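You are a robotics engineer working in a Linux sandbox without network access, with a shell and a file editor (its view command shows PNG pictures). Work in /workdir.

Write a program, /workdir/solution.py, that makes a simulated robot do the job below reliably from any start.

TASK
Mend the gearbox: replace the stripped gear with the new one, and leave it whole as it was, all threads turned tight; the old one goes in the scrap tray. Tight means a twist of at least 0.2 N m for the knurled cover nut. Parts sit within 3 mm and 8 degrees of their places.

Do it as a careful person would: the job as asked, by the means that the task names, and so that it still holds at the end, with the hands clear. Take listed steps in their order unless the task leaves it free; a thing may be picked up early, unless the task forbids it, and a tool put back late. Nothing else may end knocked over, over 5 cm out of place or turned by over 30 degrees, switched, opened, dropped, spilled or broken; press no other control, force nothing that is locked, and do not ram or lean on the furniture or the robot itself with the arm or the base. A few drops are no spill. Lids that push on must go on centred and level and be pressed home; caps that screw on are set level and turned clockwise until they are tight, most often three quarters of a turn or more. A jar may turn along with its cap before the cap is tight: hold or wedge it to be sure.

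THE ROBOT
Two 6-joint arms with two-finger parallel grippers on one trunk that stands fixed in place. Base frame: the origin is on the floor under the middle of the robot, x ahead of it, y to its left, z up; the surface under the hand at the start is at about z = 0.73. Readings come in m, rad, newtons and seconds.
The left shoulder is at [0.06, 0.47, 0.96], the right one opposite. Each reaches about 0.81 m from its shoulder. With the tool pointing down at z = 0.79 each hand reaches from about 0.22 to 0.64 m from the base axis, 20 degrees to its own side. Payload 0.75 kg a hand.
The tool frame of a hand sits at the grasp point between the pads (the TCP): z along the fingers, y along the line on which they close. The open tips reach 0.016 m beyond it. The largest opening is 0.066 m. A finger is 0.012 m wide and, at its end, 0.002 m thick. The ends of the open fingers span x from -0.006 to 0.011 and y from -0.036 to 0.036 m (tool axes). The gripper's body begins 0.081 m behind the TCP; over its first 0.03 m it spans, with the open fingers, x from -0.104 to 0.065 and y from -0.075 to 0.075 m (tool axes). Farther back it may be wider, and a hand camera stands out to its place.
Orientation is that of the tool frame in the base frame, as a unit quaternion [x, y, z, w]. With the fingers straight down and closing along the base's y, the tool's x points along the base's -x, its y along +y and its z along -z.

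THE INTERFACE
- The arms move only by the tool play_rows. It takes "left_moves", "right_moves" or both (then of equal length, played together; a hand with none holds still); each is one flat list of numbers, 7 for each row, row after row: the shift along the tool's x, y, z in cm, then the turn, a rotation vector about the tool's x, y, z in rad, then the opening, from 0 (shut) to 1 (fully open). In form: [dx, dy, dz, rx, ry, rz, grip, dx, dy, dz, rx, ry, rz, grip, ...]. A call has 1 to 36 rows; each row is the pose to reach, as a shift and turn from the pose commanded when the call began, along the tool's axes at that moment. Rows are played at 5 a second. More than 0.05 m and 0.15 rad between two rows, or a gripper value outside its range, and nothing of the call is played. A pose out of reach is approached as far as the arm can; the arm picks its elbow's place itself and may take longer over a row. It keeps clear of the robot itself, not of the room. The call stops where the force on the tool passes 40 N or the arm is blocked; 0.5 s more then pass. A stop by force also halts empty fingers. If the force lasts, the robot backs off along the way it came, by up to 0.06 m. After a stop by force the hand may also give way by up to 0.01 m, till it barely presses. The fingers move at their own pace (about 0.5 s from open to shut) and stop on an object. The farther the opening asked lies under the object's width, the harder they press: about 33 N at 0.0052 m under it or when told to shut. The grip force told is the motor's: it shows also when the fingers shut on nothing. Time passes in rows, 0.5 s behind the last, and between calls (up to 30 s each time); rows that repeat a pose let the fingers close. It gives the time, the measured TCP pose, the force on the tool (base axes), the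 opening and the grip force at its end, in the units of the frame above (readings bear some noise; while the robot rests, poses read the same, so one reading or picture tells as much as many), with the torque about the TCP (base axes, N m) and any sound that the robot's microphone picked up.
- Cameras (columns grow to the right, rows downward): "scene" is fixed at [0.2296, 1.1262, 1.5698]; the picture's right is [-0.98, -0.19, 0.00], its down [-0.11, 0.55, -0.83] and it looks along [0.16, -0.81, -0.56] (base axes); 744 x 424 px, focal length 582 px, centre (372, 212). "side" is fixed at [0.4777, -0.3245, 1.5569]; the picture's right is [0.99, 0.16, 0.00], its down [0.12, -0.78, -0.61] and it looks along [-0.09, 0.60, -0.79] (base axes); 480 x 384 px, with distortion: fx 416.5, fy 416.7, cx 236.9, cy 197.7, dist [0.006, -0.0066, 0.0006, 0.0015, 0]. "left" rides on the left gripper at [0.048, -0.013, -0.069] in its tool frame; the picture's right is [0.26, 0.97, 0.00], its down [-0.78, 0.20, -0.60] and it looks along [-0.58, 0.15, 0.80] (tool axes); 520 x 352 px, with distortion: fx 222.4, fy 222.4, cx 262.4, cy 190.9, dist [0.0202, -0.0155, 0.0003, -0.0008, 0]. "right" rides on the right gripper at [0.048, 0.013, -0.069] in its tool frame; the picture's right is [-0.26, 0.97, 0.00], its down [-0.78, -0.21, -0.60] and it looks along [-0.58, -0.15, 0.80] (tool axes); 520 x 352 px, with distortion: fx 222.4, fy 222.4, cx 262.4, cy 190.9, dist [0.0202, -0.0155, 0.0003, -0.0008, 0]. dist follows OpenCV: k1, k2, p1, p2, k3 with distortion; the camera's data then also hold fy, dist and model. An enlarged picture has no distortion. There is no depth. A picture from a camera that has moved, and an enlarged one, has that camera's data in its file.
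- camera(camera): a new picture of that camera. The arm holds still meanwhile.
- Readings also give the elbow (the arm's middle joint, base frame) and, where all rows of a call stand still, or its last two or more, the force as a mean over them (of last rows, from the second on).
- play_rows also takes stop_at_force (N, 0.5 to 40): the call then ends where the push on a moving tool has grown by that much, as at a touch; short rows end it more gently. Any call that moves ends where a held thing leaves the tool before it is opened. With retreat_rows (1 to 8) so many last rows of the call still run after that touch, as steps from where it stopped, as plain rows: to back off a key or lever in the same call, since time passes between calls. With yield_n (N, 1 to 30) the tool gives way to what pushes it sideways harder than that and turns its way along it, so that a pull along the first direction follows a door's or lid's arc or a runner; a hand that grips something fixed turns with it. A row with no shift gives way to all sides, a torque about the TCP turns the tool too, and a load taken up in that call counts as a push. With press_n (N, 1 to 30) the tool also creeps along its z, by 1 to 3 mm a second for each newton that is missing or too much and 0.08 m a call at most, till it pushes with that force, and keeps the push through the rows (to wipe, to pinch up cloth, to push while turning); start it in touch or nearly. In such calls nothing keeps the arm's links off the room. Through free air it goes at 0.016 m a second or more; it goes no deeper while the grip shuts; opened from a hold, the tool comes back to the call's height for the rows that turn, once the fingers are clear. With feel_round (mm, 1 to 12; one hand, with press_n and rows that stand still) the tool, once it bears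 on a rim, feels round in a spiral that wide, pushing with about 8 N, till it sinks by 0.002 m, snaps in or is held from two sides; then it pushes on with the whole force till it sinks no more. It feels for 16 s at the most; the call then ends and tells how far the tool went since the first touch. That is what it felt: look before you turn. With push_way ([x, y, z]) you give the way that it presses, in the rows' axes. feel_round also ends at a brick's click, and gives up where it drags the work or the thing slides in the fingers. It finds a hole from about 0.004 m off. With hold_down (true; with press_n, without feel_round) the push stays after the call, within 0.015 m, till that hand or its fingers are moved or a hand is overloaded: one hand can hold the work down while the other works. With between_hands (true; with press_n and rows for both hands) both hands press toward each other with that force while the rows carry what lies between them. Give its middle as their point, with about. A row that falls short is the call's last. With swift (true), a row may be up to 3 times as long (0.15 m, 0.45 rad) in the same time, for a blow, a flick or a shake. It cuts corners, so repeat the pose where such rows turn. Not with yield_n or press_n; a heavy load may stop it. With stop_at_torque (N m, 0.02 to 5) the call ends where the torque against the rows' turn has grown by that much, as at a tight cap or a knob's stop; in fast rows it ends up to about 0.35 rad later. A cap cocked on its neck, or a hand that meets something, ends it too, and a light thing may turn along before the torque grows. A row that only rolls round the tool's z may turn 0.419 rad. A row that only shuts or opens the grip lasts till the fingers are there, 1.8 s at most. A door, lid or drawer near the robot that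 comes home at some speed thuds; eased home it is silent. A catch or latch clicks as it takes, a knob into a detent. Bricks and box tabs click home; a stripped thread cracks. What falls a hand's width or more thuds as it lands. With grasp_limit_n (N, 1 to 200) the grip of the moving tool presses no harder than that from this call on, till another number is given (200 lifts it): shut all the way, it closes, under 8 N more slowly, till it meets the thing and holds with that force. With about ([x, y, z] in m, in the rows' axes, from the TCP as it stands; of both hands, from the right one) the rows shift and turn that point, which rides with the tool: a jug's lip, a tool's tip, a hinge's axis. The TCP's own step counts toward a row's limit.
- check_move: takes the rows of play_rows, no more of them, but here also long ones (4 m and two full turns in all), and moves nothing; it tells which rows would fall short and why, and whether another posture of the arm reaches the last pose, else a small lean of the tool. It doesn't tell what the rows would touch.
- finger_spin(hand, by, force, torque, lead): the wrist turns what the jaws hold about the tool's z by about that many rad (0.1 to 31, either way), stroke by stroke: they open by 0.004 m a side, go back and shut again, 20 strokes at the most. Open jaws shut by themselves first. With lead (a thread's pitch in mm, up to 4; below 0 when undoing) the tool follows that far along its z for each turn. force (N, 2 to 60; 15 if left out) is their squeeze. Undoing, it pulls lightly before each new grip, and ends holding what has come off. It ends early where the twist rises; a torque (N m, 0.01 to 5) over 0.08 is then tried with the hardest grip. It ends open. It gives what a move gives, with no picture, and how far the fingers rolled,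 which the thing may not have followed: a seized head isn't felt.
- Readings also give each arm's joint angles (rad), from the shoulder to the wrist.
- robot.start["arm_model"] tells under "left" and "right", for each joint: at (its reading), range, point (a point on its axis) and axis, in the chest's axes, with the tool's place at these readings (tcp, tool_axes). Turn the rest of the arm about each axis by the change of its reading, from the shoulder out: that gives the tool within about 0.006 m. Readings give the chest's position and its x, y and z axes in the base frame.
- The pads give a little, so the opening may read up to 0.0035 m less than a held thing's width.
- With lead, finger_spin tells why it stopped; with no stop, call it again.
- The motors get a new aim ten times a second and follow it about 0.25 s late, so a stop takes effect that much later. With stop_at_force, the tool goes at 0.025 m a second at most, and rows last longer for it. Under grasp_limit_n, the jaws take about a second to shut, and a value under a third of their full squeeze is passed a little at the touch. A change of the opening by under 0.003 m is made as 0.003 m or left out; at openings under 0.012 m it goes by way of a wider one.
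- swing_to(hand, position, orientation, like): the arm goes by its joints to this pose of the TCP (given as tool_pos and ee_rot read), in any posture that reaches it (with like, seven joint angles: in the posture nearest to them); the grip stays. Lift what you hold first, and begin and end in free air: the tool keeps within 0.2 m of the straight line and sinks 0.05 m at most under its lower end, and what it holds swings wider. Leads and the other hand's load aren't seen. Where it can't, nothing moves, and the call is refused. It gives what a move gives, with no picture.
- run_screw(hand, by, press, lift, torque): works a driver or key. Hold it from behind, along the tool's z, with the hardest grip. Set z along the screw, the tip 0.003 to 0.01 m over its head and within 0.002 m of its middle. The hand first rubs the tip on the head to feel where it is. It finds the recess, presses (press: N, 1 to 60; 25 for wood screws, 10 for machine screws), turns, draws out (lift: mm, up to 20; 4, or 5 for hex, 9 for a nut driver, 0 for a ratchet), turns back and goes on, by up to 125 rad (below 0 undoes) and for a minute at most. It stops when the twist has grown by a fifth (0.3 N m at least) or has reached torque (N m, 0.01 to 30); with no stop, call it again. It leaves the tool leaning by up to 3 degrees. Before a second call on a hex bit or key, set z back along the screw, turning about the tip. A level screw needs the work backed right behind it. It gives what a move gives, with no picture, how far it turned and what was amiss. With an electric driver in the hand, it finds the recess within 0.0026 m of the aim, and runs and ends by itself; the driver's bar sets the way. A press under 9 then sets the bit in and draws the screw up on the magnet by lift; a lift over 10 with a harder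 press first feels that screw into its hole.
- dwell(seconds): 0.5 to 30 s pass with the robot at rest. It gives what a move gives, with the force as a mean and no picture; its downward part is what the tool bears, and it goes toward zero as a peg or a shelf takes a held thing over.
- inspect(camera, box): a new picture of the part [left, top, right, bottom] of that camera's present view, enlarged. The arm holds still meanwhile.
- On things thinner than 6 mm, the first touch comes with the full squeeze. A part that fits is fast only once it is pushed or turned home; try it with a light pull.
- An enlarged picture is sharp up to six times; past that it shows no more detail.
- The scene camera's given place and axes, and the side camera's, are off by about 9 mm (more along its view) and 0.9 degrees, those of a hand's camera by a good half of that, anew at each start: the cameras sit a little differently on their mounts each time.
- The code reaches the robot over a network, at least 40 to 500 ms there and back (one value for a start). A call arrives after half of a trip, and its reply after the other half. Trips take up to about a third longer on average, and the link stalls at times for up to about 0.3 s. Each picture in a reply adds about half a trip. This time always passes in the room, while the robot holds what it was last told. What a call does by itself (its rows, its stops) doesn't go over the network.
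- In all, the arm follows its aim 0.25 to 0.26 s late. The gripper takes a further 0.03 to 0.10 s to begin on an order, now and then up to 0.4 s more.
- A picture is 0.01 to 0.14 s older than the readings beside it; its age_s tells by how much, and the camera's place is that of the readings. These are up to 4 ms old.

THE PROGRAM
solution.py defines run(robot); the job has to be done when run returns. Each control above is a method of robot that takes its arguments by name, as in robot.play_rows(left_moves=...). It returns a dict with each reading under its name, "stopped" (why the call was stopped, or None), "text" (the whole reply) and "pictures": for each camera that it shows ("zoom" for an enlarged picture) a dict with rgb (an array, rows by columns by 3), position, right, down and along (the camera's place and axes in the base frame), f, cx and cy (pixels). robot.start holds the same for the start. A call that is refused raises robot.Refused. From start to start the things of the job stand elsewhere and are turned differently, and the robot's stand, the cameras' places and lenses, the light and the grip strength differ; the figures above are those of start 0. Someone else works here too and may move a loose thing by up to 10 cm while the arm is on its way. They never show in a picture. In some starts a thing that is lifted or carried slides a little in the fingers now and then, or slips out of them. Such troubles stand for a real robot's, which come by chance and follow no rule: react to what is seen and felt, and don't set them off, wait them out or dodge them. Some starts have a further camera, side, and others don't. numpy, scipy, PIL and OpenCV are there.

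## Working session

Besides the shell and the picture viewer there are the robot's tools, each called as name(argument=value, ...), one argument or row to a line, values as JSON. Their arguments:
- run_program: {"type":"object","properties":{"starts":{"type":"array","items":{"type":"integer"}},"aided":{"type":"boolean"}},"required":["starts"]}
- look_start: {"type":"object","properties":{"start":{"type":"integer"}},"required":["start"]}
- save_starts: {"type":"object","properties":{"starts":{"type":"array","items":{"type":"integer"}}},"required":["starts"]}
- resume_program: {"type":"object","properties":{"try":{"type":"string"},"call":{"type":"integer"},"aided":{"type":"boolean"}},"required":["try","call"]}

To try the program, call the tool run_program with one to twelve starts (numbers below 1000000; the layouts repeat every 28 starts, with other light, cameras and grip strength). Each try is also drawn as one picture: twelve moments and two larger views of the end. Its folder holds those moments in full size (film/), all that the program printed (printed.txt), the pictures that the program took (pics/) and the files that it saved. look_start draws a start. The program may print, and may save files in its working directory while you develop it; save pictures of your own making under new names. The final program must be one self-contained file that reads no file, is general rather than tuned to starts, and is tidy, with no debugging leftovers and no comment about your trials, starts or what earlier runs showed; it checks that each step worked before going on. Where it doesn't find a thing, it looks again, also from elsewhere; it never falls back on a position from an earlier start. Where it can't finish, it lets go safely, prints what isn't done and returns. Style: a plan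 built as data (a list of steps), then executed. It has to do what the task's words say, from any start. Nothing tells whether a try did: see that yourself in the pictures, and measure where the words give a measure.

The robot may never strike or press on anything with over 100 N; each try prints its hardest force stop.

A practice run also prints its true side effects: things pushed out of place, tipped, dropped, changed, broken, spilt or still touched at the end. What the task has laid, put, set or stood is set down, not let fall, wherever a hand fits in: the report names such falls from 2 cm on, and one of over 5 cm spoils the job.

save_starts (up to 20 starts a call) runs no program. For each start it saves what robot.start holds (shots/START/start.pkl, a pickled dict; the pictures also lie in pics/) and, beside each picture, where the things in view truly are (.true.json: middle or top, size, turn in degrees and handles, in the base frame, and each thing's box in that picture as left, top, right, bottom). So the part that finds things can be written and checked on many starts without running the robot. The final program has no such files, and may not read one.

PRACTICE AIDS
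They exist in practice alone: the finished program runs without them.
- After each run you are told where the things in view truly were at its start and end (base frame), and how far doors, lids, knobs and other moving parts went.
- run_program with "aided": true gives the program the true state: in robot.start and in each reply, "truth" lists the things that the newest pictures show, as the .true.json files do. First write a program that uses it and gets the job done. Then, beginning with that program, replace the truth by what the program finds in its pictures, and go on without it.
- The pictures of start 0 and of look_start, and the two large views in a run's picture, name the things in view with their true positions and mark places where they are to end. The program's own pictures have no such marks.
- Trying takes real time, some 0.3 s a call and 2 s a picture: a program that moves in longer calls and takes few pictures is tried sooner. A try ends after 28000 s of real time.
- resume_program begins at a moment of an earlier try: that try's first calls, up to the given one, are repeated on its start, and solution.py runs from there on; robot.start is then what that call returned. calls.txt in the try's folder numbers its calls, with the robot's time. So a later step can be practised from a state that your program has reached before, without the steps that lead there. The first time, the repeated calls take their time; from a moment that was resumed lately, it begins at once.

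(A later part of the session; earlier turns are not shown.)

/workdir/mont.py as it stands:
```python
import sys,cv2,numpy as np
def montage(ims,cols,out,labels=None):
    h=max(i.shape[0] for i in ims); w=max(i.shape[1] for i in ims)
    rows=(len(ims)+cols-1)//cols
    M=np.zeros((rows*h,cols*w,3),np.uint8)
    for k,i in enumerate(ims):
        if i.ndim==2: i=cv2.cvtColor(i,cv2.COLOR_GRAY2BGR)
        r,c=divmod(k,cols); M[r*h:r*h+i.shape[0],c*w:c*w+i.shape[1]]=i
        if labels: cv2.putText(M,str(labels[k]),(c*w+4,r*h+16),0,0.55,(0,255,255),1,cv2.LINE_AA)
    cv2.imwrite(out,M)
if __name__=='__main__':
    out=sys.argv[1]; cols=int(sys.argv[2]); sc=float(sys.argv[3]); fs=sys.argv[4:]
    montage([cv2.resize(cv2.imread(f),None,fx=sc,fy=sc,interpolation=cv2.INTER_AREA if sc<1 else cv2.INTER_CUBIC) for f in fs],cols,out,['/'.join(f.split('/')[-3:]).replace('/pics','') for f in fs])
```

run_program(
  starts=[0,6,16,3,13,26],
  aided=true,
)

```text
start 0: the program ran to its end; ended at 1048 s after 441 calls; force stops 0; side effects: kd board is still touched; kd nut is still touched; picture: runs/017_start0/film.png
truly, at the start (base frame, m): gearbox housing middle [0.387, 0.246, 0.783], turned -117.0 degrees; gear cover middle [0.387, 0.246, 0.81], turned -117.0 degrees; motor pinion middle [0.403, 0.278, 0.792], turned -117.0 degrees; new gear middle [0.4, 0.11, 0.755], turned -79.0 degrees; output gear middle [0.371, 0.214, 0.792], turned -117.0 degrees; knurled cover nut middle [0.387, 0.246, 0.821], turned -117.0 degrees; stripped gear middle [0.387, 0.246, 0.792], turned -117.0 degrees; scrap top [0.433, -0.005, 0.746], turned 132.0 degrees; scrap tray middle [0.433, -0.005, 0.753], turned 132.0 degrees; grey project board middle [0.439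, 0.17, 0.736], turned -93.0 degrees; servo horn pack middle [0.47, 0.62, 0.738], turned -12.0 degrees
truly, at the end (base frame, m): gearbox housing middle [0.387, 0.246, 0.783], turned -117.0 degrees; gear cover middle [0.387, 0.245, 0.81], turned -117.0 degrees; motor pinion middle [0.403, 0.278, 0.792], turned -125.0 degrees; new gear middle [0.387, 0.246, 0.792], turned 175.0 degrees; output gear middle [0.371, 0.214, 0.792], turned -8.0 degrees; knurled cover nut middle [0.352, 0.37, 0.751], turned 134.0 degrees; stripped gear middle [0.433, -0.007, 0.759], turned -131.0 degrees; scrap top [0.433, -0.005, 0.746], turned 132.0 degrees; grey project board middle [0.44, 0.17, 0.736], turned -93.0 degrees; servo horn pack middle [0.47, 0.62, 0.738], turned -12.0 degrees; brown mailer right inner wall middle [0.397, 0.716, 0.731], turned to 0.0 degrees (shut 90.0, open 0.0); boxed gyro board middle [0.55, 0.685, 0.738], turned -96.0 degrees; brown mailer right wall top middle [0.397, 0.75, 0.731], turned to 0.0 degrees (shut 90.0, open 0.0); scrap tray middle [0.433, -0.005, 0.753], turned 132.0 degrees; brown mailer right outer wall middle [0.397, 0.785, 0.731], turned to -0.0 degrees (shut 90.0, open 0.0); gearbox leaflet middle [0.749, 0.215, 0.863], turned -95.0 degrees
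truly, parts that move: brown mailer right inner wall turns from 90 (shut) to 0 (open) degrees: 0 at the start, 0 to 0 on the way, 0 at the end; brown mailer right wall top turns from 90 (shut) to 0 (open) degrees: 0 at the start, 0 to 0 on the way, 0 at the end; brown mailer right outer wall turns from 90 (shut) to 0 (open) degrees: -0 at the start, -0 to -0 on the way, -0 at the end; brown mailer right back ear turns from 90 (shut) to 0 (open) degrees: 0 at the start, 0 to 0 on the way, 0 at the end; brown mailer right front ear turns from 90 (shut) to 0 (open) degrees: -0 at the start, -0 to -0 on the way, -0 at the end
[25] Trouble: the scrap tray is not where it was
[272] Trouble: the output gear is not where it was
[429] Trouble: the left hand cannot reach [0.385 0.245 0.851]
[430] Trouble: the left hand cannot reach [0.347 0.436 0.872]
[430] Trouble: the left hand cannot reach [0.347 0.436 0.872]
[430] Trouble: the left hand cannot reach [0.347 0.436 0.872]
[430] Trouble: the left hand cannot reach [0.347 0.436 0.872]
[430] Gave up (the left hand cannot reach [0.347 0.436 0.872]). Not done: fit the nut; turn the nut tight
[436] Trouble: the left hand cannot reach [0.344 0.377 0.755]
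[441] Trouble: the left hand cannot reach [0.344 0.377 0.755]

start 6: the program ran to its end; ended at 1063 s after 517 calls; force stops 0; side effects: none; picture: runs/017_start6/film.png
truly, at the start (base frame, m): gearbox housing middle [0.425, 0.091, 0.783], turned -70.0 degrees; gear cover middle [0.425, 0.091, 0.81], turned -70.0 degrees; motor pinion middle [0.413, 0.125, 0.792], turned -70.0 degrees; new gear middle [0.332, -0.033, 0.755], turned -90.0 degrees; output gear middle [0.438, 0.058, 0.792], turned -70.0 degrees; knurled cover nut middle [0.425, 0.091, 0.821], turned -70.0 degrees; stripped gear middle [0.425, 0.091, 0.792], turned -70.0 degrees; scrap top [0.388, -0.137, 0.746], turned -90.0 degrees; scrap tray middle [0.388, -0.137, 0.753], turned -90.0 degrees; grey project board middle [0.376, 0.113, 0.736], turned -90.0 degrees
truly, at the end (base frame, m): gearbox housing middle [0.426, 0.097, 0.783], turned -68.0 degrees; gear cover middle [0.426, 0.097, 0.81], turned -68.0 degrees; motor pinion middle [0.413, 0.13, 0.792], turned -68.0 degrees; new gear middle [0.426, 0.097, 0.792], turned -174.0 degrees; output gear middle [0.439, 0.064, 0.792], turned -59.0 degrees; knurled cover nut middle [0.426, 0.097, 0.821], turned 7.0 degrees; stripped gear middle [0.388, -0.136, 0.759], turned -22.0 degrees; scrap top [0.388, -0.137, 0.746], turned -90.0 degrees; servo horn pack middle [0.42, 0.62, 0.738], turned -12.0 degrees; red plug middle [0.534, -0.56, 0.735], turned 90.0 degrees; scrap tray middle [0.388, -0.137, 0.753], turned -90.0 degrees; brown mailer right inner wall middle [0.347, 0.716, 0.731], turned to 0.0 degrees (shut 90.0, open 0.0); yellow plug middle [0.526, -0.616, 0.735], turned 90.0 degrees; grey project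 board middle [0.376, 0.113, 0.736], turned -90.0 degrees
truly, parts that move: brown mailer right inner wall turns from 90 (shut) to 0 (open) degrees: 0 at the start, 0 to 0 on the way, 0 at the end; brown mailer right wall top turns from 90 (shut) to 0 (open) degrees: 0 at the start, 0 to 0 on the way, 0 at the end; brown mailer right outer wall turns from 90 (shut) to 0 (open) degrees: -0 at the start, -0 to -0 on the way, -0 at the end; brown mailer right back ear turns from 90 (shut) to 0 (open) degrees: 0 at the start, 0 to 0 on the way, 0 at the end
[517] The gearbox is mended.

start 16: the program ran to its end; ended at 513 s after 322 calls; force stops 0; side effects: none; picture: runs/017_start16/film.png
truly, at the start (base frame, m): gearbox housing middle [0.357, -0.054, 0.783], turned -139.0 degrees; gear cover middle [0.357, -0.054, 0.81], turned -139.0 degrees; motor pinion middle [0.385, -0.031, 0.792], turned -139.0 degrees; new gear middle [0.438, -0.209, 0.755], turned 12.0 degrees; output gear middle [0.33, -0.077, 0.792], turned -139.0 degrees; knurled cover nut middle [0.357, -0.054, 0.821], turned -139.0 degrees; stripped gear middle [0.357, -0.054, 0.792], turned -139.0 degrees; scrap top [0.411, -0.317, 0.746], turned -91.0 degrees; grey project board middle [0.406, -0.067, 0.736], turned -91.0 degrees; scrap tray middle [0.411, -0.317, 0.753], turned -91.0 degrees; gearbox leaflet middle [0.721, 0.047, 0.863], turned -100.0 degrees
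truly, at the end (base frame, m): gearbox housing middle [0.336, -0.05, 0.783], turned -120.0 degrees; gear cover middle [0.336, -0.051, 0.81], turned -120.0 degrees; motor pinion middle [0.354, -0.019, 0.792], turned -120.0 degrees; new gear middle [0.438, -0.209, 0.755], turned 12.0 degrees; output gear middle [0.318, -0.081, 0.792], turned -120.0 degrees; knurled cover nut middle [0.343, -0.059, 0.826], turned -170.0 degrees; stripped gear middle [0.336, -0.05, 0.792], turned -120.0 degrees; scrap top [0.411, -0.317, 0.746], turned -91.0 degrees; servo horn pack middle [0.42, 0.47, 0.738], turned -12.0 degrees; scrap tray middle [0.411, -0.317, 0.753], turned -91.0 degrees; brown mailer right inner wall middle [0.347, 0.566, 0.731], turned to 0.0 degrees (shut 90.0, open 0.0); boxed gyro board middle [0.5, 0.535, 0.738], turned -96.0 degrees; brown mailer right back ear middle [0.433, 0.645, 0.731], turned to 0.0 degrees (shut 90.0, open 0.0)
truly, parts that move: brown mailer right inner wall turns from 90 (shut) to 0 (open) degrees: 0 at the start, 0 to 0 on the way, 0 at the end; brown mailer right back ear turns from 90 (shut) to 0 (open) degrees: 0 at the start, 0 to 0 on the way, 0 at the end; brown mailer right wall top turns from 90 (shut) to 0 (open) degrees: 0 at the start, 0 to 0 on the way, 0 at the end; brown mailer right outer wall turns from 90 (shut) to 0 (open) degrees: -0 at the start, -0 to -0 on the way, -0 at the end; brown mailer right front ear turns from 90 (shut) to 0 (open) degrees: -0 at the start, -0 to -0 on the way, -0 at the end
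[107] Trouble: the nut is not where it was
[148] Trouble: the nut is not where it was
[163] Trouble: the nut is not on its shaft
[241] Trouble: not found: nut
[320] Trouble: not found: nut
[320] Gave up (not found: nut). Not done: unscrew the nut; lay the nut aside; lay the cover aside; lay the output ge

start 3: the program ran to its end; ended at 635 s after 364 calls; force stops 0; side effects: none; picture: runs/017_start3/film.png
truly, at the start (base frame, m): gearbox housing middle [0.436, 0.083, 0.783], turned -89.0 degrees; gear cover middle [0.436, 0.083, 0.81], turned -89.0 degrees; motor pinion middle [0.435, 0.119, 0.792], turned -89.0 degrees; new gear middle [0.518, -0.037, 0.755], turned 143.0 degrees; output gear middle [0.437, 0.048, 0.792], turned -89.0 degrees; knurled cover nut middle [0.436, 0.083, 0.821], turned -89.0 degrees; stripped gear middle [0.436, 0.083, 0.792], turned -89.0 degrees; scrap top [0.59, -0.142, 0.746], turned 148.0 degrees; grey project board middle [0.45, 0.026, 0.736], turned -41.0 degrees; scrap tray middle [0.59, -0.142, 0.753], turned 148.0 degrees; boxed gyro board middle [0.152, 0.484, 0.738], turned -51.0 degrees; gearbox leaflet middle [0.749, 0.211, 0.863], turned -46.0 degrees
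truly, at the end (base frame, m): gearbox housing middle [0.434, 0.084, 0.783], turned -89.0 degrees; gear cover middle [0.434, 0.085, 0.81], turned -89.0 degrees; motor pinion middle [0.434, 0.12, 0.792], turned -89.0 degrees; new gear middle [0.518, -0.037, 0.755], turned 143.0 degrees; output gear middle [0.435, 0.048, 0.792], turned -89.0 degrees; knurled cover nut middle [0.423, 0.076, 0.827], turned -84.0 degrees; stripped gear middle [0.434, 0.084, 0.792], turned -89.0 degrees; scrap top [0.59, -0.142, 0.746], turned 148.0 degrees; boxed gyro board middle [0.152, 0.484, 0.738], turned -51.0 degrees; servo horn pack middle [0.141, 0.382, 0.738], turned 33.0 degrees
[36] Trouble: the scrap tray is not where it was
[69] Trouble: the scrap tray is not where it was
[169] Trouble: the nut is not where it was
[184] Trouble: the nut is not on its shaft
[243] Trouble: not found: nut
[301] Trouble: not found: nut
[362] Trouble: not found: nut
[362] Gave up (not found: nut). Not done: unscrew the nut; lay the nut aside; lay the cover aside; lay the output ge

start 13: the program ran to its end; ended at 651 s after 397 calls; force stops 0; side effects: none; picture: runs/017_start13/film.png
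truly, at the start (base frame, m): gearbox housing middle [0.477, 0.078, 0.783], turned -135.0 degrees; gear cover middle [0.477, 0.078, 0.81], turned -135.0 degrees; motor pinion middle [0.502, 0.104, 0.792], turned -135.0 degrees; new gear middle [0.49, -0.046, 0.755], turned 99.0 degrees; output gear middle [0.452, 0.053, 0.792], turned -135.0 degrees; knurled cover nut middle [0.477, 0.078, 0.821], turned -135.0 degrees; stripped gear middle [0.477, 0.078, 0.792], turned -135.0 degrees; scrap top [0.46, -0.164, 0.746], turned -89.0 degrees; scrap tray middle [0.46, -0.164, 0.753], turned -89.0 degrees; grey project board middle [0.446, 0.086, 0.736], turned -89.0 degrees
truly, at the end (base frame, m): gearbox housing middle [0.477, 0.078, 0.783], turned -134.0 degrees; gear cover middle [0.476, 0.078, 0.81], turned -135.0 degrees; motor pinion middle [0.502, 0.104, 0.792], turned -134.0 degrees; new gear middle [0.49, -0.046, 0.755], turned 99.0 degrees; output gear middle [0.452, 0.053, 0.792], turned -134.0 degrees; knurled cover nut middle [0.622, -0.081, 0.743], turned -110.0 degrees; stripped gear middle [0.477, 0.078, 0.792], turned -134.0 degrees; scrap top [0.46, -0.164, 0.746], turned -89.0 degrees; servo horn pack middle [0.47, 0.57, 0.738], turned -12.0 degrees; brown mailer right inner wall middle [0.397, 0.666, 0.731], turned to 0.0 degrees (shut 90.0, open 0.0); scrap tray middle [0.46, -0.164, 0.753], turned -89.0 degrees; brown mailer right wall top middle [0.397, 0.7, 0.731], turned to 0.0 degrees (shut 90.0, open 0.0)
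truly, parts that move: brown mailer right inner wall turns from 90 (shut) to 0 (open) degrees: 0 at the start, 0 to 0 on the way, 0 at the end; brown mailer right wall top turns from 90 (shut) to 0 (open) degrees: 0 at the start, 0 to 0 on the way, 0 at the end
[139] Trouble: the nut is not where it was
[154] Trouble: the nut is not on its shaft
[234] Trouble: not found: nut
[315] Trouble: not found: nut
[395] Trouble: not found: nut
[395] Gave up (not found: nut). Not done: unscrew the nut; lay the nut aside; lay the cover aside; lay the output ge

start 26: the program ran to its end; ended at 281 s after 127 calls; force stops 0; side effects: none; picture: runs/017_start26/film.png
truly, at the start (base frame, m): gearbox housing middle [0.391, 0.01, 0.783], turned -104.0 degrees; gear cover middle [0.391, 0.01, 0.81], turned -104.0 degrees; motor pinion middle [0.4, 0.045, 0.792], turned -104.0 degrees; new gear middle [0.49, -0.116, 0.755], turned 103.0 degrees; output gear middle [0.383, -0.025, 0.792], turned -104.0 degrees; knurled cover nut middle [0.391, 0.01, 0.821], turned -104.0 degrees; stripped gear middle [0.391, 0.01, 0.792], turned -104.0 degrees; scrap top [0.531, -0.003, 0.746], turned 48.0 degrees; grey project board middle [0.48, 0.007, 0.736], turned -87.0 degrees; scrap tray middle [0.531, -0.003, 0.753], turned 48.0 degrees
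truly, at the end (base frame, m): gearbox housing middle [0.391, 0.01, 0.783], turned -104.0 degrees; gear cover middle [0.391, 0.01, 0.81], turned -104.0 degrees; motor pinion middle [0.4, 0.045, 0.792], turned -104.0 degrees; new gear middle [0.49, -0.116, 0.755], turned 103.0 degrees; output gear middle [0.383, -0.025, 0.792], turned -104.0 degrees; knurled cover nut middle [0.391, 0.01, 0.821], turned -104.0 degrees; stripped gear middle [0.391, 0.01, 0.792], turned -104.0 degrees; scrap top [0.531, -0.003, 0.746], turned 48.0 degrees; servo horn pack middle [0.52, 0.52, 0.738], turned -12.0 degrees; brown mailer right inner wall middle [0.447, 0.616, 0.731], turned to 0.0 degrees (shut 90.0, open 0.0); brown mailer right wall top middle [0.447, 0.65, 0.731], turned to 0.0 degrees (shut 90.0, open 0.0); brown mailer right front ear middle [0.36, 0.695, 0.731], turned to -0.0 degrees (shut 90.0, open 0.0); brown mailer right outer wall middle [0.447, 0.685, 0.731], turned to -0.0 degrees (shut 90.0, open 0.0)
truly, parts that move: brown mailer right inner wall turns from 90 (shut) to 0 (open) degrees: 0 at the start, 0 to 0 on the way, 0 at the end; brown mailer right wall top turns from 90 (shut) to 0 (open) degrees: 0 at the start, 0 to 0 on the way, 0 at the end; brown mailer right front ear turns from 90 (shut) to 0 (open) degrees: -0 at the start, -0 to -0 on the way, -0 at the end; brown mailer right outer wall turns from 90 (shut) to 0 (open) degrees: -0 at the start, -0 to -0 on the way, -0 at the end
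[49] Trouble: the scrap tray is not where it was
[68] Trouble: the scrap tray is not where it was
[87] Trouble: the scrap tray is not where it was
[106] Trouble: the scrap tray is not where it was
[125] Trouble: the scrap tray is not where it was
[125] Gave up (the scrap tray is not where it was). Not done: find the things; unscrew the nut; lay the nut aside; l
```

```bash
cd /workdir; cat > lg.sh <<'E'
#!/bin/bash
# lg.sh run from to [exclude-regex]
awk -F'[][]' -v a=$2 -v b=$3 '$2>=a && $2<=b' /workdir/runs/$1/log.txt | grep -v "${4:-truth\|lean\|SNAP}" | sed 's/  */ /g' | cut -c1-120
E
chmod +x lg.sh; ./lg.sh 017_start13 25 156; ./lg.sh 017_start3 120 186
```

```text
[25] fit new gear q=0.43 [502.9 -65.1 742.9] yaw 3.2 tilt 0.1
[26] fit new gear q=0.16 [611.5 130.5 742. ] yaw 11.9 tilt 0.0
[27] fit new gear q=0.11 [510.4 6.6 741.9] yaw 13.0 tilt 0.0
[28] fit new gear q=0.14 [618.5 226.6 742. ] yaw -15.9 tilt 0.0
[31] fit wide q=0.00 [0. 0. 0.] yaw 0.0 tilt 0.0
[32] fit scrap tray q=0.87 [ 499.2 -176. 740.9] yaw 90.0 tilt 4.9
[33] fit new gear q=0.08 [ 253.2 -155.7 741.3] yaw 0.1 tilt 1.2
[34] fit new gear q=0.10 [246.1 -97.9 744.8] yaw 6.4 tilt 2.8
[35] fit new gear q=0.12 [294.1 -59.5 742.2] yaw -6.2 tilt 1.0
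[36] fit new gear q=0.06 [ 282.4 -319. 743.1] yaw 6.5 tilt 1.3
[38] fit wide q=0.00 [0. 0. 0.] yaw 0.0 tilt 0.0
[39] fit new gear q=0.82 [510. -42.2 759.5] yaw 2.2 tilt 3.4
[42] fit housing q=0.67 [475.9 76.7 744.6] yaw -133.3 tilt 0.6
[44] fit housing q=0.73 [479.7 77.2 741.8] yaw -133.0 tilt 1.0
[46] fit housing q=0.76 [479.5 75.8 741.1] yaw -134.8 tilt 0.4
[47] fit board q=0.34 [451.7 77.9 742. ] yaw 90.6 tilt 0.0
[49] fit housing q=0.63 [480.5 63.1 744.9] yaw -134.6 tilt 0.3
[50] fit board q=0.34 [451.4 76.2 742. ] yaw 90.6 tilt 0.0
[53] fit new gear q=0.82 [487.3 -49.8 735.5] yaw 1.0 tilt 2.2
[55] fit scrap tray q=0.99 [ 458.3 -164. 745.4] yaw 91.7 tilt 0.3
[55] ==== step 3 unscrew the nut t None
[58] fit housing q=0.65 [474.6 78.3 741.6] yaw -134.6 tilt 2.1
[61] fit housing q=0.54 [478.3 74.9 742.4] yaw -134.6 tilt 0.9
[63] fit housing q=0.69 [476.7 75.5 742.1] yaw -134.6 tilt 0.1
[65] fit housing q=0.71 [477.6 75.3 741.6] yaw -134.7 tilt 0.2
[65] flange [ 0.5 -0.3 0. ] yaw 0.0 tilt 0.1
[67] fit housing q=0.65 [477.2 75.4 742.1] yaw -133.3 tilt 0.0
[68] fit nut q=0.89 [477. 75.2 814.1] yaw -133.3 tilt 0.6
[72] fit nut q=0.90 [477.1 75.5 814. ] yaw -133.6 tilt 0.1
[77] closed 24.8 at [ 1.3 0.5 21.7] tiltxy [0. 0.]
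[78] twist -5.1 tz -0.05 roll 2.55 gap 24.8
[81] fit nut q=0.91 [477.2 76. 814.8] yaw -142.3 tilt 0.2
[86] closed 24.8 at [ 3. 0. 19.6] tiltxy [-0.3 0. ]
[87] twist -5.1 tz -0.03 roll 2.55 gap 24.8
[90] fit nut q=0.90 [477.1 76. 815.7] yaw -138.7 tilt 0.1
[92] closed 25.2 at [ 1.3 0. 21.2] tiltxy [ 0.1 -0.1]
[93] twist -5.1 tz -0.06 roll 2.55 gap 25.2
[96] fit nut q=0.91 [477.1 76. 816.4] yaw -131.8 tilt 0.1
[99] closed 25.5 at [ 1.6 0.2 21.8] tiltxy [ 0. -0.]
[100] twist -5.1 tz -0.08 roll 2.55 gap 25.5
[103] fit nut q=0.92 [477.2 76.1 817.3] yaw -142.0 tilt 0.1
[106] closed 24.8 at [-0.8 -0.1 24.3] tiltxy [0.1 0. ]
[107] twist -5.1 tz -0.01 roll 2.55 gap 24.8
[110] fit nut q=0.94 [477. 75.8 818.1] yaw -152.2 tilt 0.1
[112] closed 25.2 at [ 1. 0.3 22.3] tiltxy [-0.3 0. ]
[113] twist -5.1 tz -0.02 roll 2.55 gap 25.2
[116] fit nut q=0.96 [477.2 76.1 818.7] yaw -145.5 tilt 0.1
[119] closed 25.5 at [ 1.5 -0.2 20.2] tiltxy [-0. -0.]
[120] twist -5.1 tz -0.04 roll 2.55 gap 25.5
[123] fit nut q=0.93 [476.9 76.1 819.6] yaw -154.4 tilt 0.1
[126] closed 25.2 at [ 0.1 0.1 22.4] tiltxy [0.1 0.2]
[127] twist -5.1 tz 0.02 roll 2.56 gap 24.8
[130] fit nut q=0.94 [477.6 76.3 820.1] yaw -153.3 tilt 0.1
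[135] closed 25.2 at [ 0.3 -0.3 24.2] tiltxy [0.1 0. ]
[136] twist -5.1 tz 0.04 roll 2.55 gap 25.2
[139] fit nut q=0.15 [479.5 72.1 820.2] yaw -160.5 tilt 0.0
[139] PRINT Trouble: the nut is not where it was
[144] fit housing q=0.63 [476.4 75.2 742.2] yaw -133.1 tilt 0.1
[147] fit housing q=0.52 [476.3 75.3 742.4] yaw -133.3 tilt 0.1
[149] fit housing q=0.67 [476.3 75.7 741.9] yaw -133.2 tilt 0.1
[151] fit housing q=0.67 [476.8 75.8 741.9] yaw -133.2 tilt 0.2
[151] flange [ 0.6 -0.3 0. ] yaw -0.0 tilt 0.1
[153] fit housing q=0.65 [476.2 75.7 741.8] yaw -133.1 tilt 0.0
[154] fit nut q=0.15 [474.2 78.8 817.2] yaw -153.0 tilt 0.1
[154] PRINT Trouble: the nut is not on its shaft
[156] fit housing q=0.64 [476.1 75.2 742. ] yaw -133.1 tilt 0.1
[122] fit nut q=0.94 [433.7 80.8 815.7] yaw -91.5 tilt 0.0
[124] closed 25.4 at [ 2.2 0.2 22.6] tiltxy [-0.2 -0.2]
[125] twist -5.1 tz -0.08 roll 2.55 gap 24.8
[128] fit nut q=0.93 [433.5 80.9 816.8] yaw -79.9 tilt 0.0
[130] closed 25.4 at [ 1. 0. 21.6] tiltxy [0. 0.]
[131] twist -5.1 tz -0.01 roll 2.55 gap 25.4
[134] fit nut q=0.94 [433.7 80.9 817.6] yaw -87.8 tilt 0.0
[136] closed 25.4 at [ 0. 0.1 22.1] tiltxy [0.1 0.1]
[137] twist -5.1 tz -0.08 roll 2.54 gap 25.4
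[140] fit nut q=0.94 [433.7 80.9 818.1] yaw -83.1 tilt 0.0
[145] closed 25.1 at [ 1.1 0.1 21.3] tiltxy [-0.1 -0.1]
[146] twist -5.1 tz -0.08 roll 2.56 gap 24.8
[149] fit nut q=0.93 [433.6 81. 819.1] yaw -94.9 tilt 0.0
[153] closed 25.4 at [ 2. 0. 22.2] tiltxy [-0.2 -0.1]
[154] twist -5.1 tz 0.01 roll 2.55 gap 25.4
[157] fit nut q=0.94 [433.7 81. 819.8] yaw -88.2 tilt 0.0
[159] closed 25.4 at [ 1.5 0.2 21.5] tiltxy [ 0.1 -0.1]
[160] twist -5.1 tz 0.01 roll 2.55 gap 25.4
[163] fit nut q=0.94 [433.9 81. 820.3] yaw -83.9 tilt 0.0
[165] closed 24.8 at [ 0.5 -0.1 21.3] tiltxy [0.1 0. ]
[166] twist -5.1 tz -0.02 roll 2.55 gap 24.8
[169] fit nut q=0.15 [434.1 78.5 820.3] yaw -80.5 tilt 0.0
[169] PRINT Trouble: the nut is not where it was
[174] fit housing q=0.69 [433.6 81.5 741.9] yaw -89.3 tilt 0.2
[177] fit housing q=0.76 [433. 81.9 742. ] yaw -89.5 tilt 0.4
[179] fit housing q=0.69 [432.6 81.5 742.3] yaw -89.3 tilt 0.5
[181] fit housing q=0.72 [431.4 80.8 741.9] yaw -89.4 tilt 0.5
[181] flange [0.9 0. 0. ] yaw -0.0 tilt 0.1
[183] fit housing q=0.72 [432. 81.4 741.7] yaw -89.4 tilt 0.1
[184] fit nut q=0.17 [429.3 81.8 813.4] yaw -81.8 tilt 0.3
[184] PRINT Trouble: the nut is not on its shaft
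[186] fit housing q=0.69 [431.8 81.6 742.1] yaw -89.4 tilt 0.0
```

```bash
cd /workdir && ./lg.sh 017_start16 20 165; ls runs/017_start16 | grep -c fit
```

```text
[20] fit wide q=0.00 [0. 0. 0.] yaw 0.0 tilt 0.0
[21] fit scrap tray q=0.13 [720.5 156. 742. ] yaw 81.7 tilt 0.0
[22] fit scrap tray q=0.12 [720. 74.2 742. ] yaw 99.6 tilt 0.0
[23] fit scrap tray q=0.20 [435.7 479.4 742. ] yaw 78.9 tilt 0.0
[24] fit scrap tray q=0.15 [434.9 -88.1 742. ] yaw 131.1 tilt 0.0
[25] fit new gear q=0.15 [428.4 -59.4 742. ] yaw 6.3 tilt 0.0
[26] fit new gear q=0.24 [412. 468.9 742. ] yaw 12.2 tilt 0.0
[27] fit new gear q=0.20 [414.8 -49.7 741.9] yaw -11.1 tilt 0.0
[28] fit new gear q=0.23 [ 745.4 -368.8 742. ] yaw 2.5 tilt 0.0
[31] fit wide q=0.00 [0. 0. 0.] yaw 0.0 tilt 0.0
[32] fit scrap tray q=0.88 [ 366.7 -318.1 728.9] yaw 82.9 tilt 5.2
[33] fit new gear q=0.75 [ 406.1 -214.5 728.7] yaw -1.0 tilt 4.8
[35] fit housing q=0.72 [355.2 -56.4 745. ] yaw -145.4 tilt 0.2
[37] fit housing q=0.71 [359.7 -66.1 741.5] yaw -145.0 tilt 0.7
[39] fit housing q=0.67 [355.2 -57.5 741.9] yaw -141.1 tilt 0.1
[40] fit board q=0.20 [403.2 -61.2 742. ] yaw 88.1 tilt 0.0
[42] fit housing q=0.61 [354.6 -60.8 738.4] yaw -141.7 tilt 0.6
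[43] fit board q=0.25 [405. -66.3 742. ] yaw 86.9 tilt 0.0
[45] fit new gear q=0.68 [ 442.7 -206.2 744.9] yaw 2.1 tilt 2.2
[47] fit scrap tray q=0.83 [ 409.7 -316.7 744.9] yaw 85.8 tilt 0.4
[47] ==== step 3 unscrew the nut t None
[49] fit housing q=0.53 [354.5 -58.8 741.4] yaw -141.8 tilt 1.3
[52] fit housing q=0.68 [355. -56.7 741.9] yaw -141.9 tilt 0.3
[54] fit housing q=0.71 [356.3 -57.5 741.9] yaw -141.5 tilt 0.1
[56] fit housing q=0.75 [355.8 -56.8 742.7] yaw -141.6 tilt 0.2
[56] flange [0.3 0.1 0. ] yaw 0.0 tilt 0.1
[58] fit housing q=0.57 [355.8 -57.1 741.3] yaw -145.6 tilt 0.1
[59] fit nut q=0.93 [355.5 -57. 813.6] yaw -145.7 tilt 0.2
[63] fit nut q=0.95 [355.9 -57.1 813.9] yaw -145.8 tilt 0.1
[65] closed 24.5 at [ 1.1 -0.6 23.3] tiltxy [ 0.1 -0.1]
[66] twist -5.1 tz -0.1 roll 2.55 gap 24.5
[69] fit nut q=0.94 [353.8 -56.1 815. ] yaw -153.8 tilt 0.1
[73] closed 25.5 at [ 1.2 -0.3 21.3] tiltxy [-0. 0.]
[74] twist -5.1 tz -0.09 roll 2.55 gap 25.5
[77] fit nut q=0.93 [353.1 -56.3 815.6] yaw -147.7 tilt 0.1
[82] closed 25.2 at [ 0.1 0. 21.8] tiltxy [0. 0.]
[83] twist -5.1 tz -0.04 roll 2.55 gap 24.8
[86] fit nut q=0.94 [352.9 -56. 816.4] yaw -147.4 tilt 0.1
[91] closed 25.2 at [ 1.6 -0.2 22. ] tiltxy [-0.1 -0.2]
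[92] twist -5.1 tz -0.01 roll 2.55 gap 25.2
[95] fit nut q=0.94 [349.8 -55. 817.1] yaw -138.1 tilt 0.1
[97] closed 25.5 at [ 0.5 0.1 21.5] tiltxy [ 0.1 -0. ]
[98] twist -5.1 tz 0.02 roll 2.55 gap 25.5
[101] fit nut q=0.94 [348.4 -54.8 818.1] yaw -146.2 tilt 0.1
[103] closed 25.2 at [ 1.7 0. 20.8] tiltxy [-0.2 -0.3]
[104] twist -5.1 tz -0.08 roll 2.54 gap 24.8
[107] fit nut q=0.16 [344. -53.2 818.6] yaw -154.2 tilt 0.0
[107] PRINT Trouble: the nut is not where it was
[112] fit housing q=0.52 [341.9 -51.6 742.4] yaw -132.2 tilt 0.0
[115] fit housing q=0.68 [340.7 -53.6 741.9] yaw -132.5 tilt 0.3
[117] fit housing q=0.62 [341.2 -53.8 741.9] yaw -132.3 tilt 0.1
[119] fit housing q=0.75 [340.9 -53.7 742.8] yaw -132.6 tilt 0.2
[119] flange [0.4 0. 0. ] yaw -0.0 tilt 0.1
[121] fit housing q=0.55 [339.6 -51.9 741.5] yaw -132.4 tilt 1.8
[122] fit nut q=0.94 [342. -54.9 818.5] yaw -132.5 tilt 1.7
[126] fit nut q=0.77 [342.3 -53.7 819. ] yaw -132.9 tilt 0.2
[129] closed 24.8 at [ 0.8 0.1 21.1] tiltxy [ 0. -0.]
[130] twist -5.1 tz 0.02 roll 2.55 gap 24.5
[133] fit nut q=0.73 [337.3 -52.7 819.7] yaw -123.5 tilt 0.2
[138] closed 25.5 at [ 1.4 -0.3 22.9] tiltxy [ 0.1 -0.1]
[139] twist -5.1 tz -0.04 roll 2.54 gap 25.5
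[142] fit nut q=0.73 [335.6 -52.7 820.2] yaw -116.7 tilt 0.2
[144] closed 25.2 at [ 0.6 -0.2 21.9] tiltxy [0.3 0.1]
[145] twist -5.1 tz 0.01 roll 2.54 gap 25.2
[148] fit nut q=0.15 [333.7 -57.1 820. ] yaw -112.9 tilt 0.0
[148] PRINT Trouble: the nut is not where it was
[153] fit housing q=0.54 [337.1 -54.2 742.3] yaw -126.8 tilt 0.4
[156] fit housing q=0.65 [336.2 -55. 741.6] yaw -126.8 tilt 0.5
[158] fit housing q=0.67 [335.6 -54.8 742.8] yaw -126.6 tilt 0.6
[160] fit housing q=0.66 [335.4 -53.5 742.4] yaw -126.7 tilt 0.0
[160] flange [ 0.3 -0.1 0. ] yaw -0.0 tilt 0.1
[162] fit housing q=0.55 [335.5 -53.9 741.3] yaw -126.7 tilt 0.1
[163] fit nut q=0.16 [335.6 -55.9 813.3] yaw -111.4 tilt 0.6
[163] PRINT Trouble: the nut is not on its shaft
[165] fit housing q=0.54 [335.3 -54. 741.8] yaw -126.7 tilt 0.1
182
```

```bash
cd /workdir && python3 mont.py v/a.png 3 0.62 runs/017_start13/fit_130_nut.jpg runs/017_start13/fit_139_nut.jpg runs/017_start13/fit_144_housing.jpg runs/017_start3/fit_163_nut.jpg runs/017_start3/fit_169_nut.jpg runs/017_start3/fit_174_housing.jpg runs/017_start16/fit_107_nut.jpg runs/017_start16/fit_142_nut.jpg runs/017_start16/fit_148_nut.jpg; grep "truth knurled" runs/017_start13/log.txt | head -2;  grep "truth knurled" runs/017_start3/log.txt | sed -n 3,4p;  grep "truth knurled" runs/017_start16/log.txt | head -3
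```

```text
[139]    truth knurled cover nut [0.468, 0.066, 0.826] -33.0 91 [0.81, 0.842]
[154]    truth knurled cover nut [0.622, -0.081, 0.743] -110.0 150 [0.728, 0.758]
[169]    truth knurled cover nut [0.423, 0.077, 0.826] -84.0 90 [0.811, 0.842]
[184]    truth knurled cover nut [0.423, 0.076, 0.827] -84.0 90 [0.81, 0.843]
[107]    truth knurled cover nut [0.343, -0.051, 0.826] 159.0 0 [0.818, 0.833]
[148]    truth knurled cover nut [0.343, -0.059, 0.826] -170.0 69 [0.809, 0.844]
[163]    truth knurled cover nut [0.343, -0.059, 0.826] -170.0 69 [0.809, 0.844]
```

View /workdir/v/a.png

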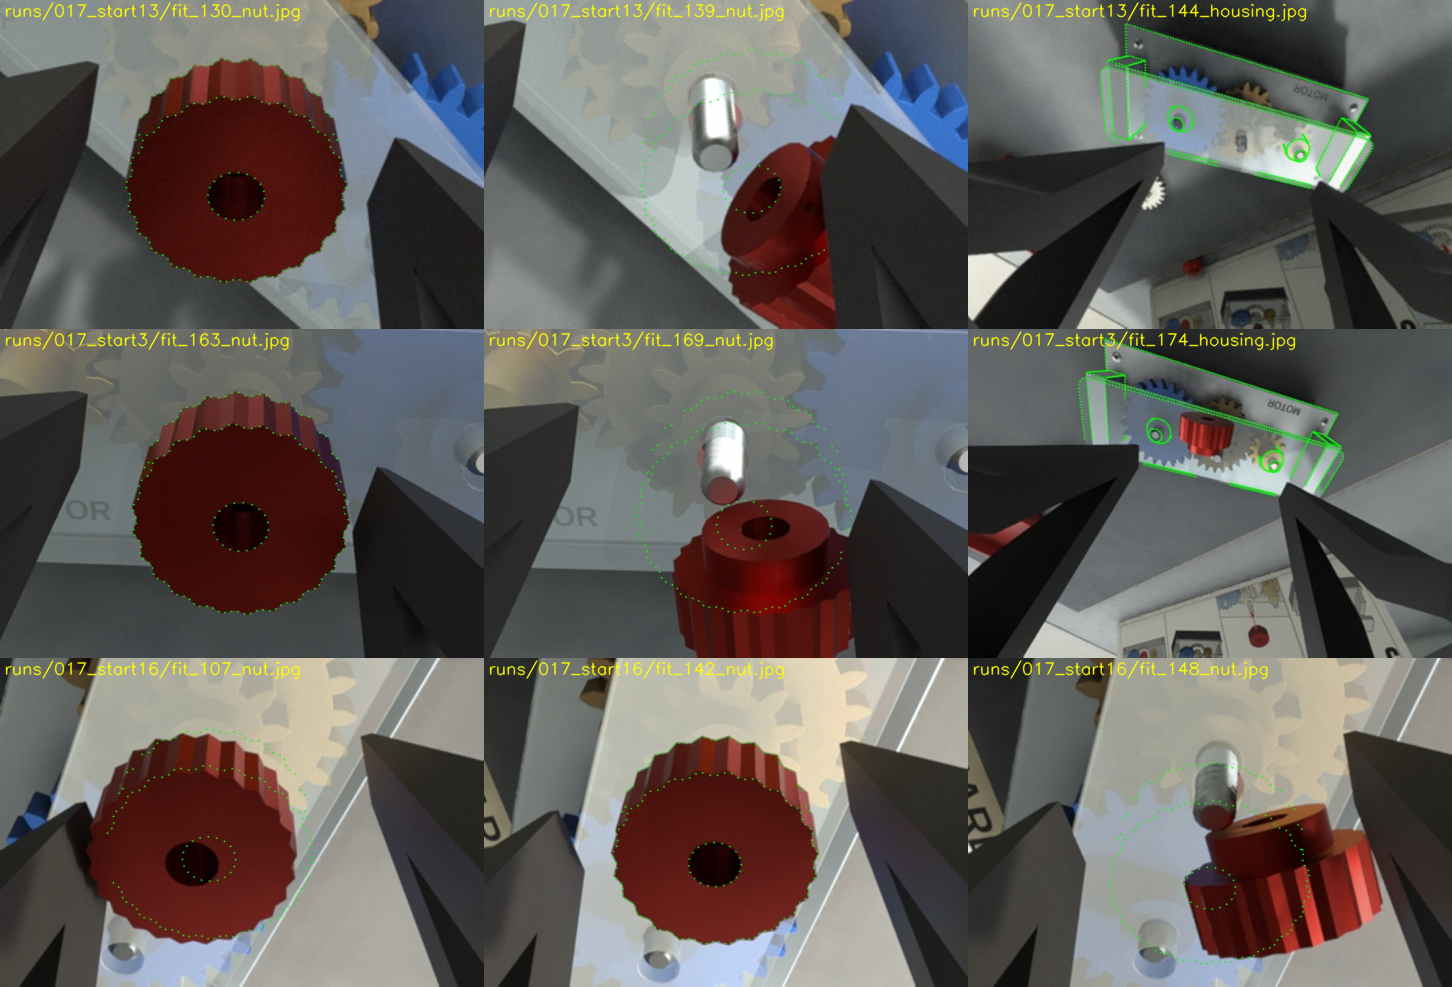

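```bash
cd /workdir; ls; wc -l src/*; cat mk.sh; cat lg.sh; cat ed.py
```

```text
__pycache__
dev
ed.py
lg.sh
lib.py
mk.sh
mock.py
mont.py
pics
runs
shots
solution.py
src
start0
starts.txt
t1.py
t10.py
t11.py
t12.py
t13.py
t14.py
t15.py
t2.py
t3.py
t4.py
t5.py
t6.py
t7.py
t8.py
t9.py
v
   81 src/a_geometry.py
   92 src/b_shape.py
  125 src/c_parts.py
  136 src/d_view.py
  316 src/e_arm.py
  117 src/f_things.py
  187 src/g_bench.py
   94 src/h_route.py
  340 src/i_job.py
   35 src/x0.py
   89 src/x1.py
   55 src/x2.py
   14 src/x3.py
   54 src/x4.py
   27 src/x5.py
   62 src/y_dbg.py
   23 src/z_full.py
 1847 total
#!/bin/bash
cd /workdir/src; cat a_geometry.py b_shape.py c_parts.py d_view.py e_arm.py f_things.py g_bench.py h_route.py i_job.py y_dbg.py ${1:-z_full.py} > ../solution.py; python3 -m py_compile ../solution.py
#!/bin/bash
# lg.sh run from to [exclude-regex]
awk -F'[][]' -v a=$2 -v b=$3 '$2>=a && $2<=b' /workdir/runs/$1/log.txt | grep -v "${4:-truth\|lean\|SNAP}" | sed 's/  */ /g' | cut -c1-120
def edit(p,*pairs):
    p='/workdir/src/'+p; s=open(p).read()
    for a,b in pairs:
        if isinstance(a,tuple):
            i=s.index(a[0]); j=s.index(a[1],i) if a[1] else len(s); s=s[:i]+b+s[j:]
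        else:
            assert s.count(a)==1,(p,a,s.count(a)); s=s.replace(a,b)
    open(p,'w').write(s)
```

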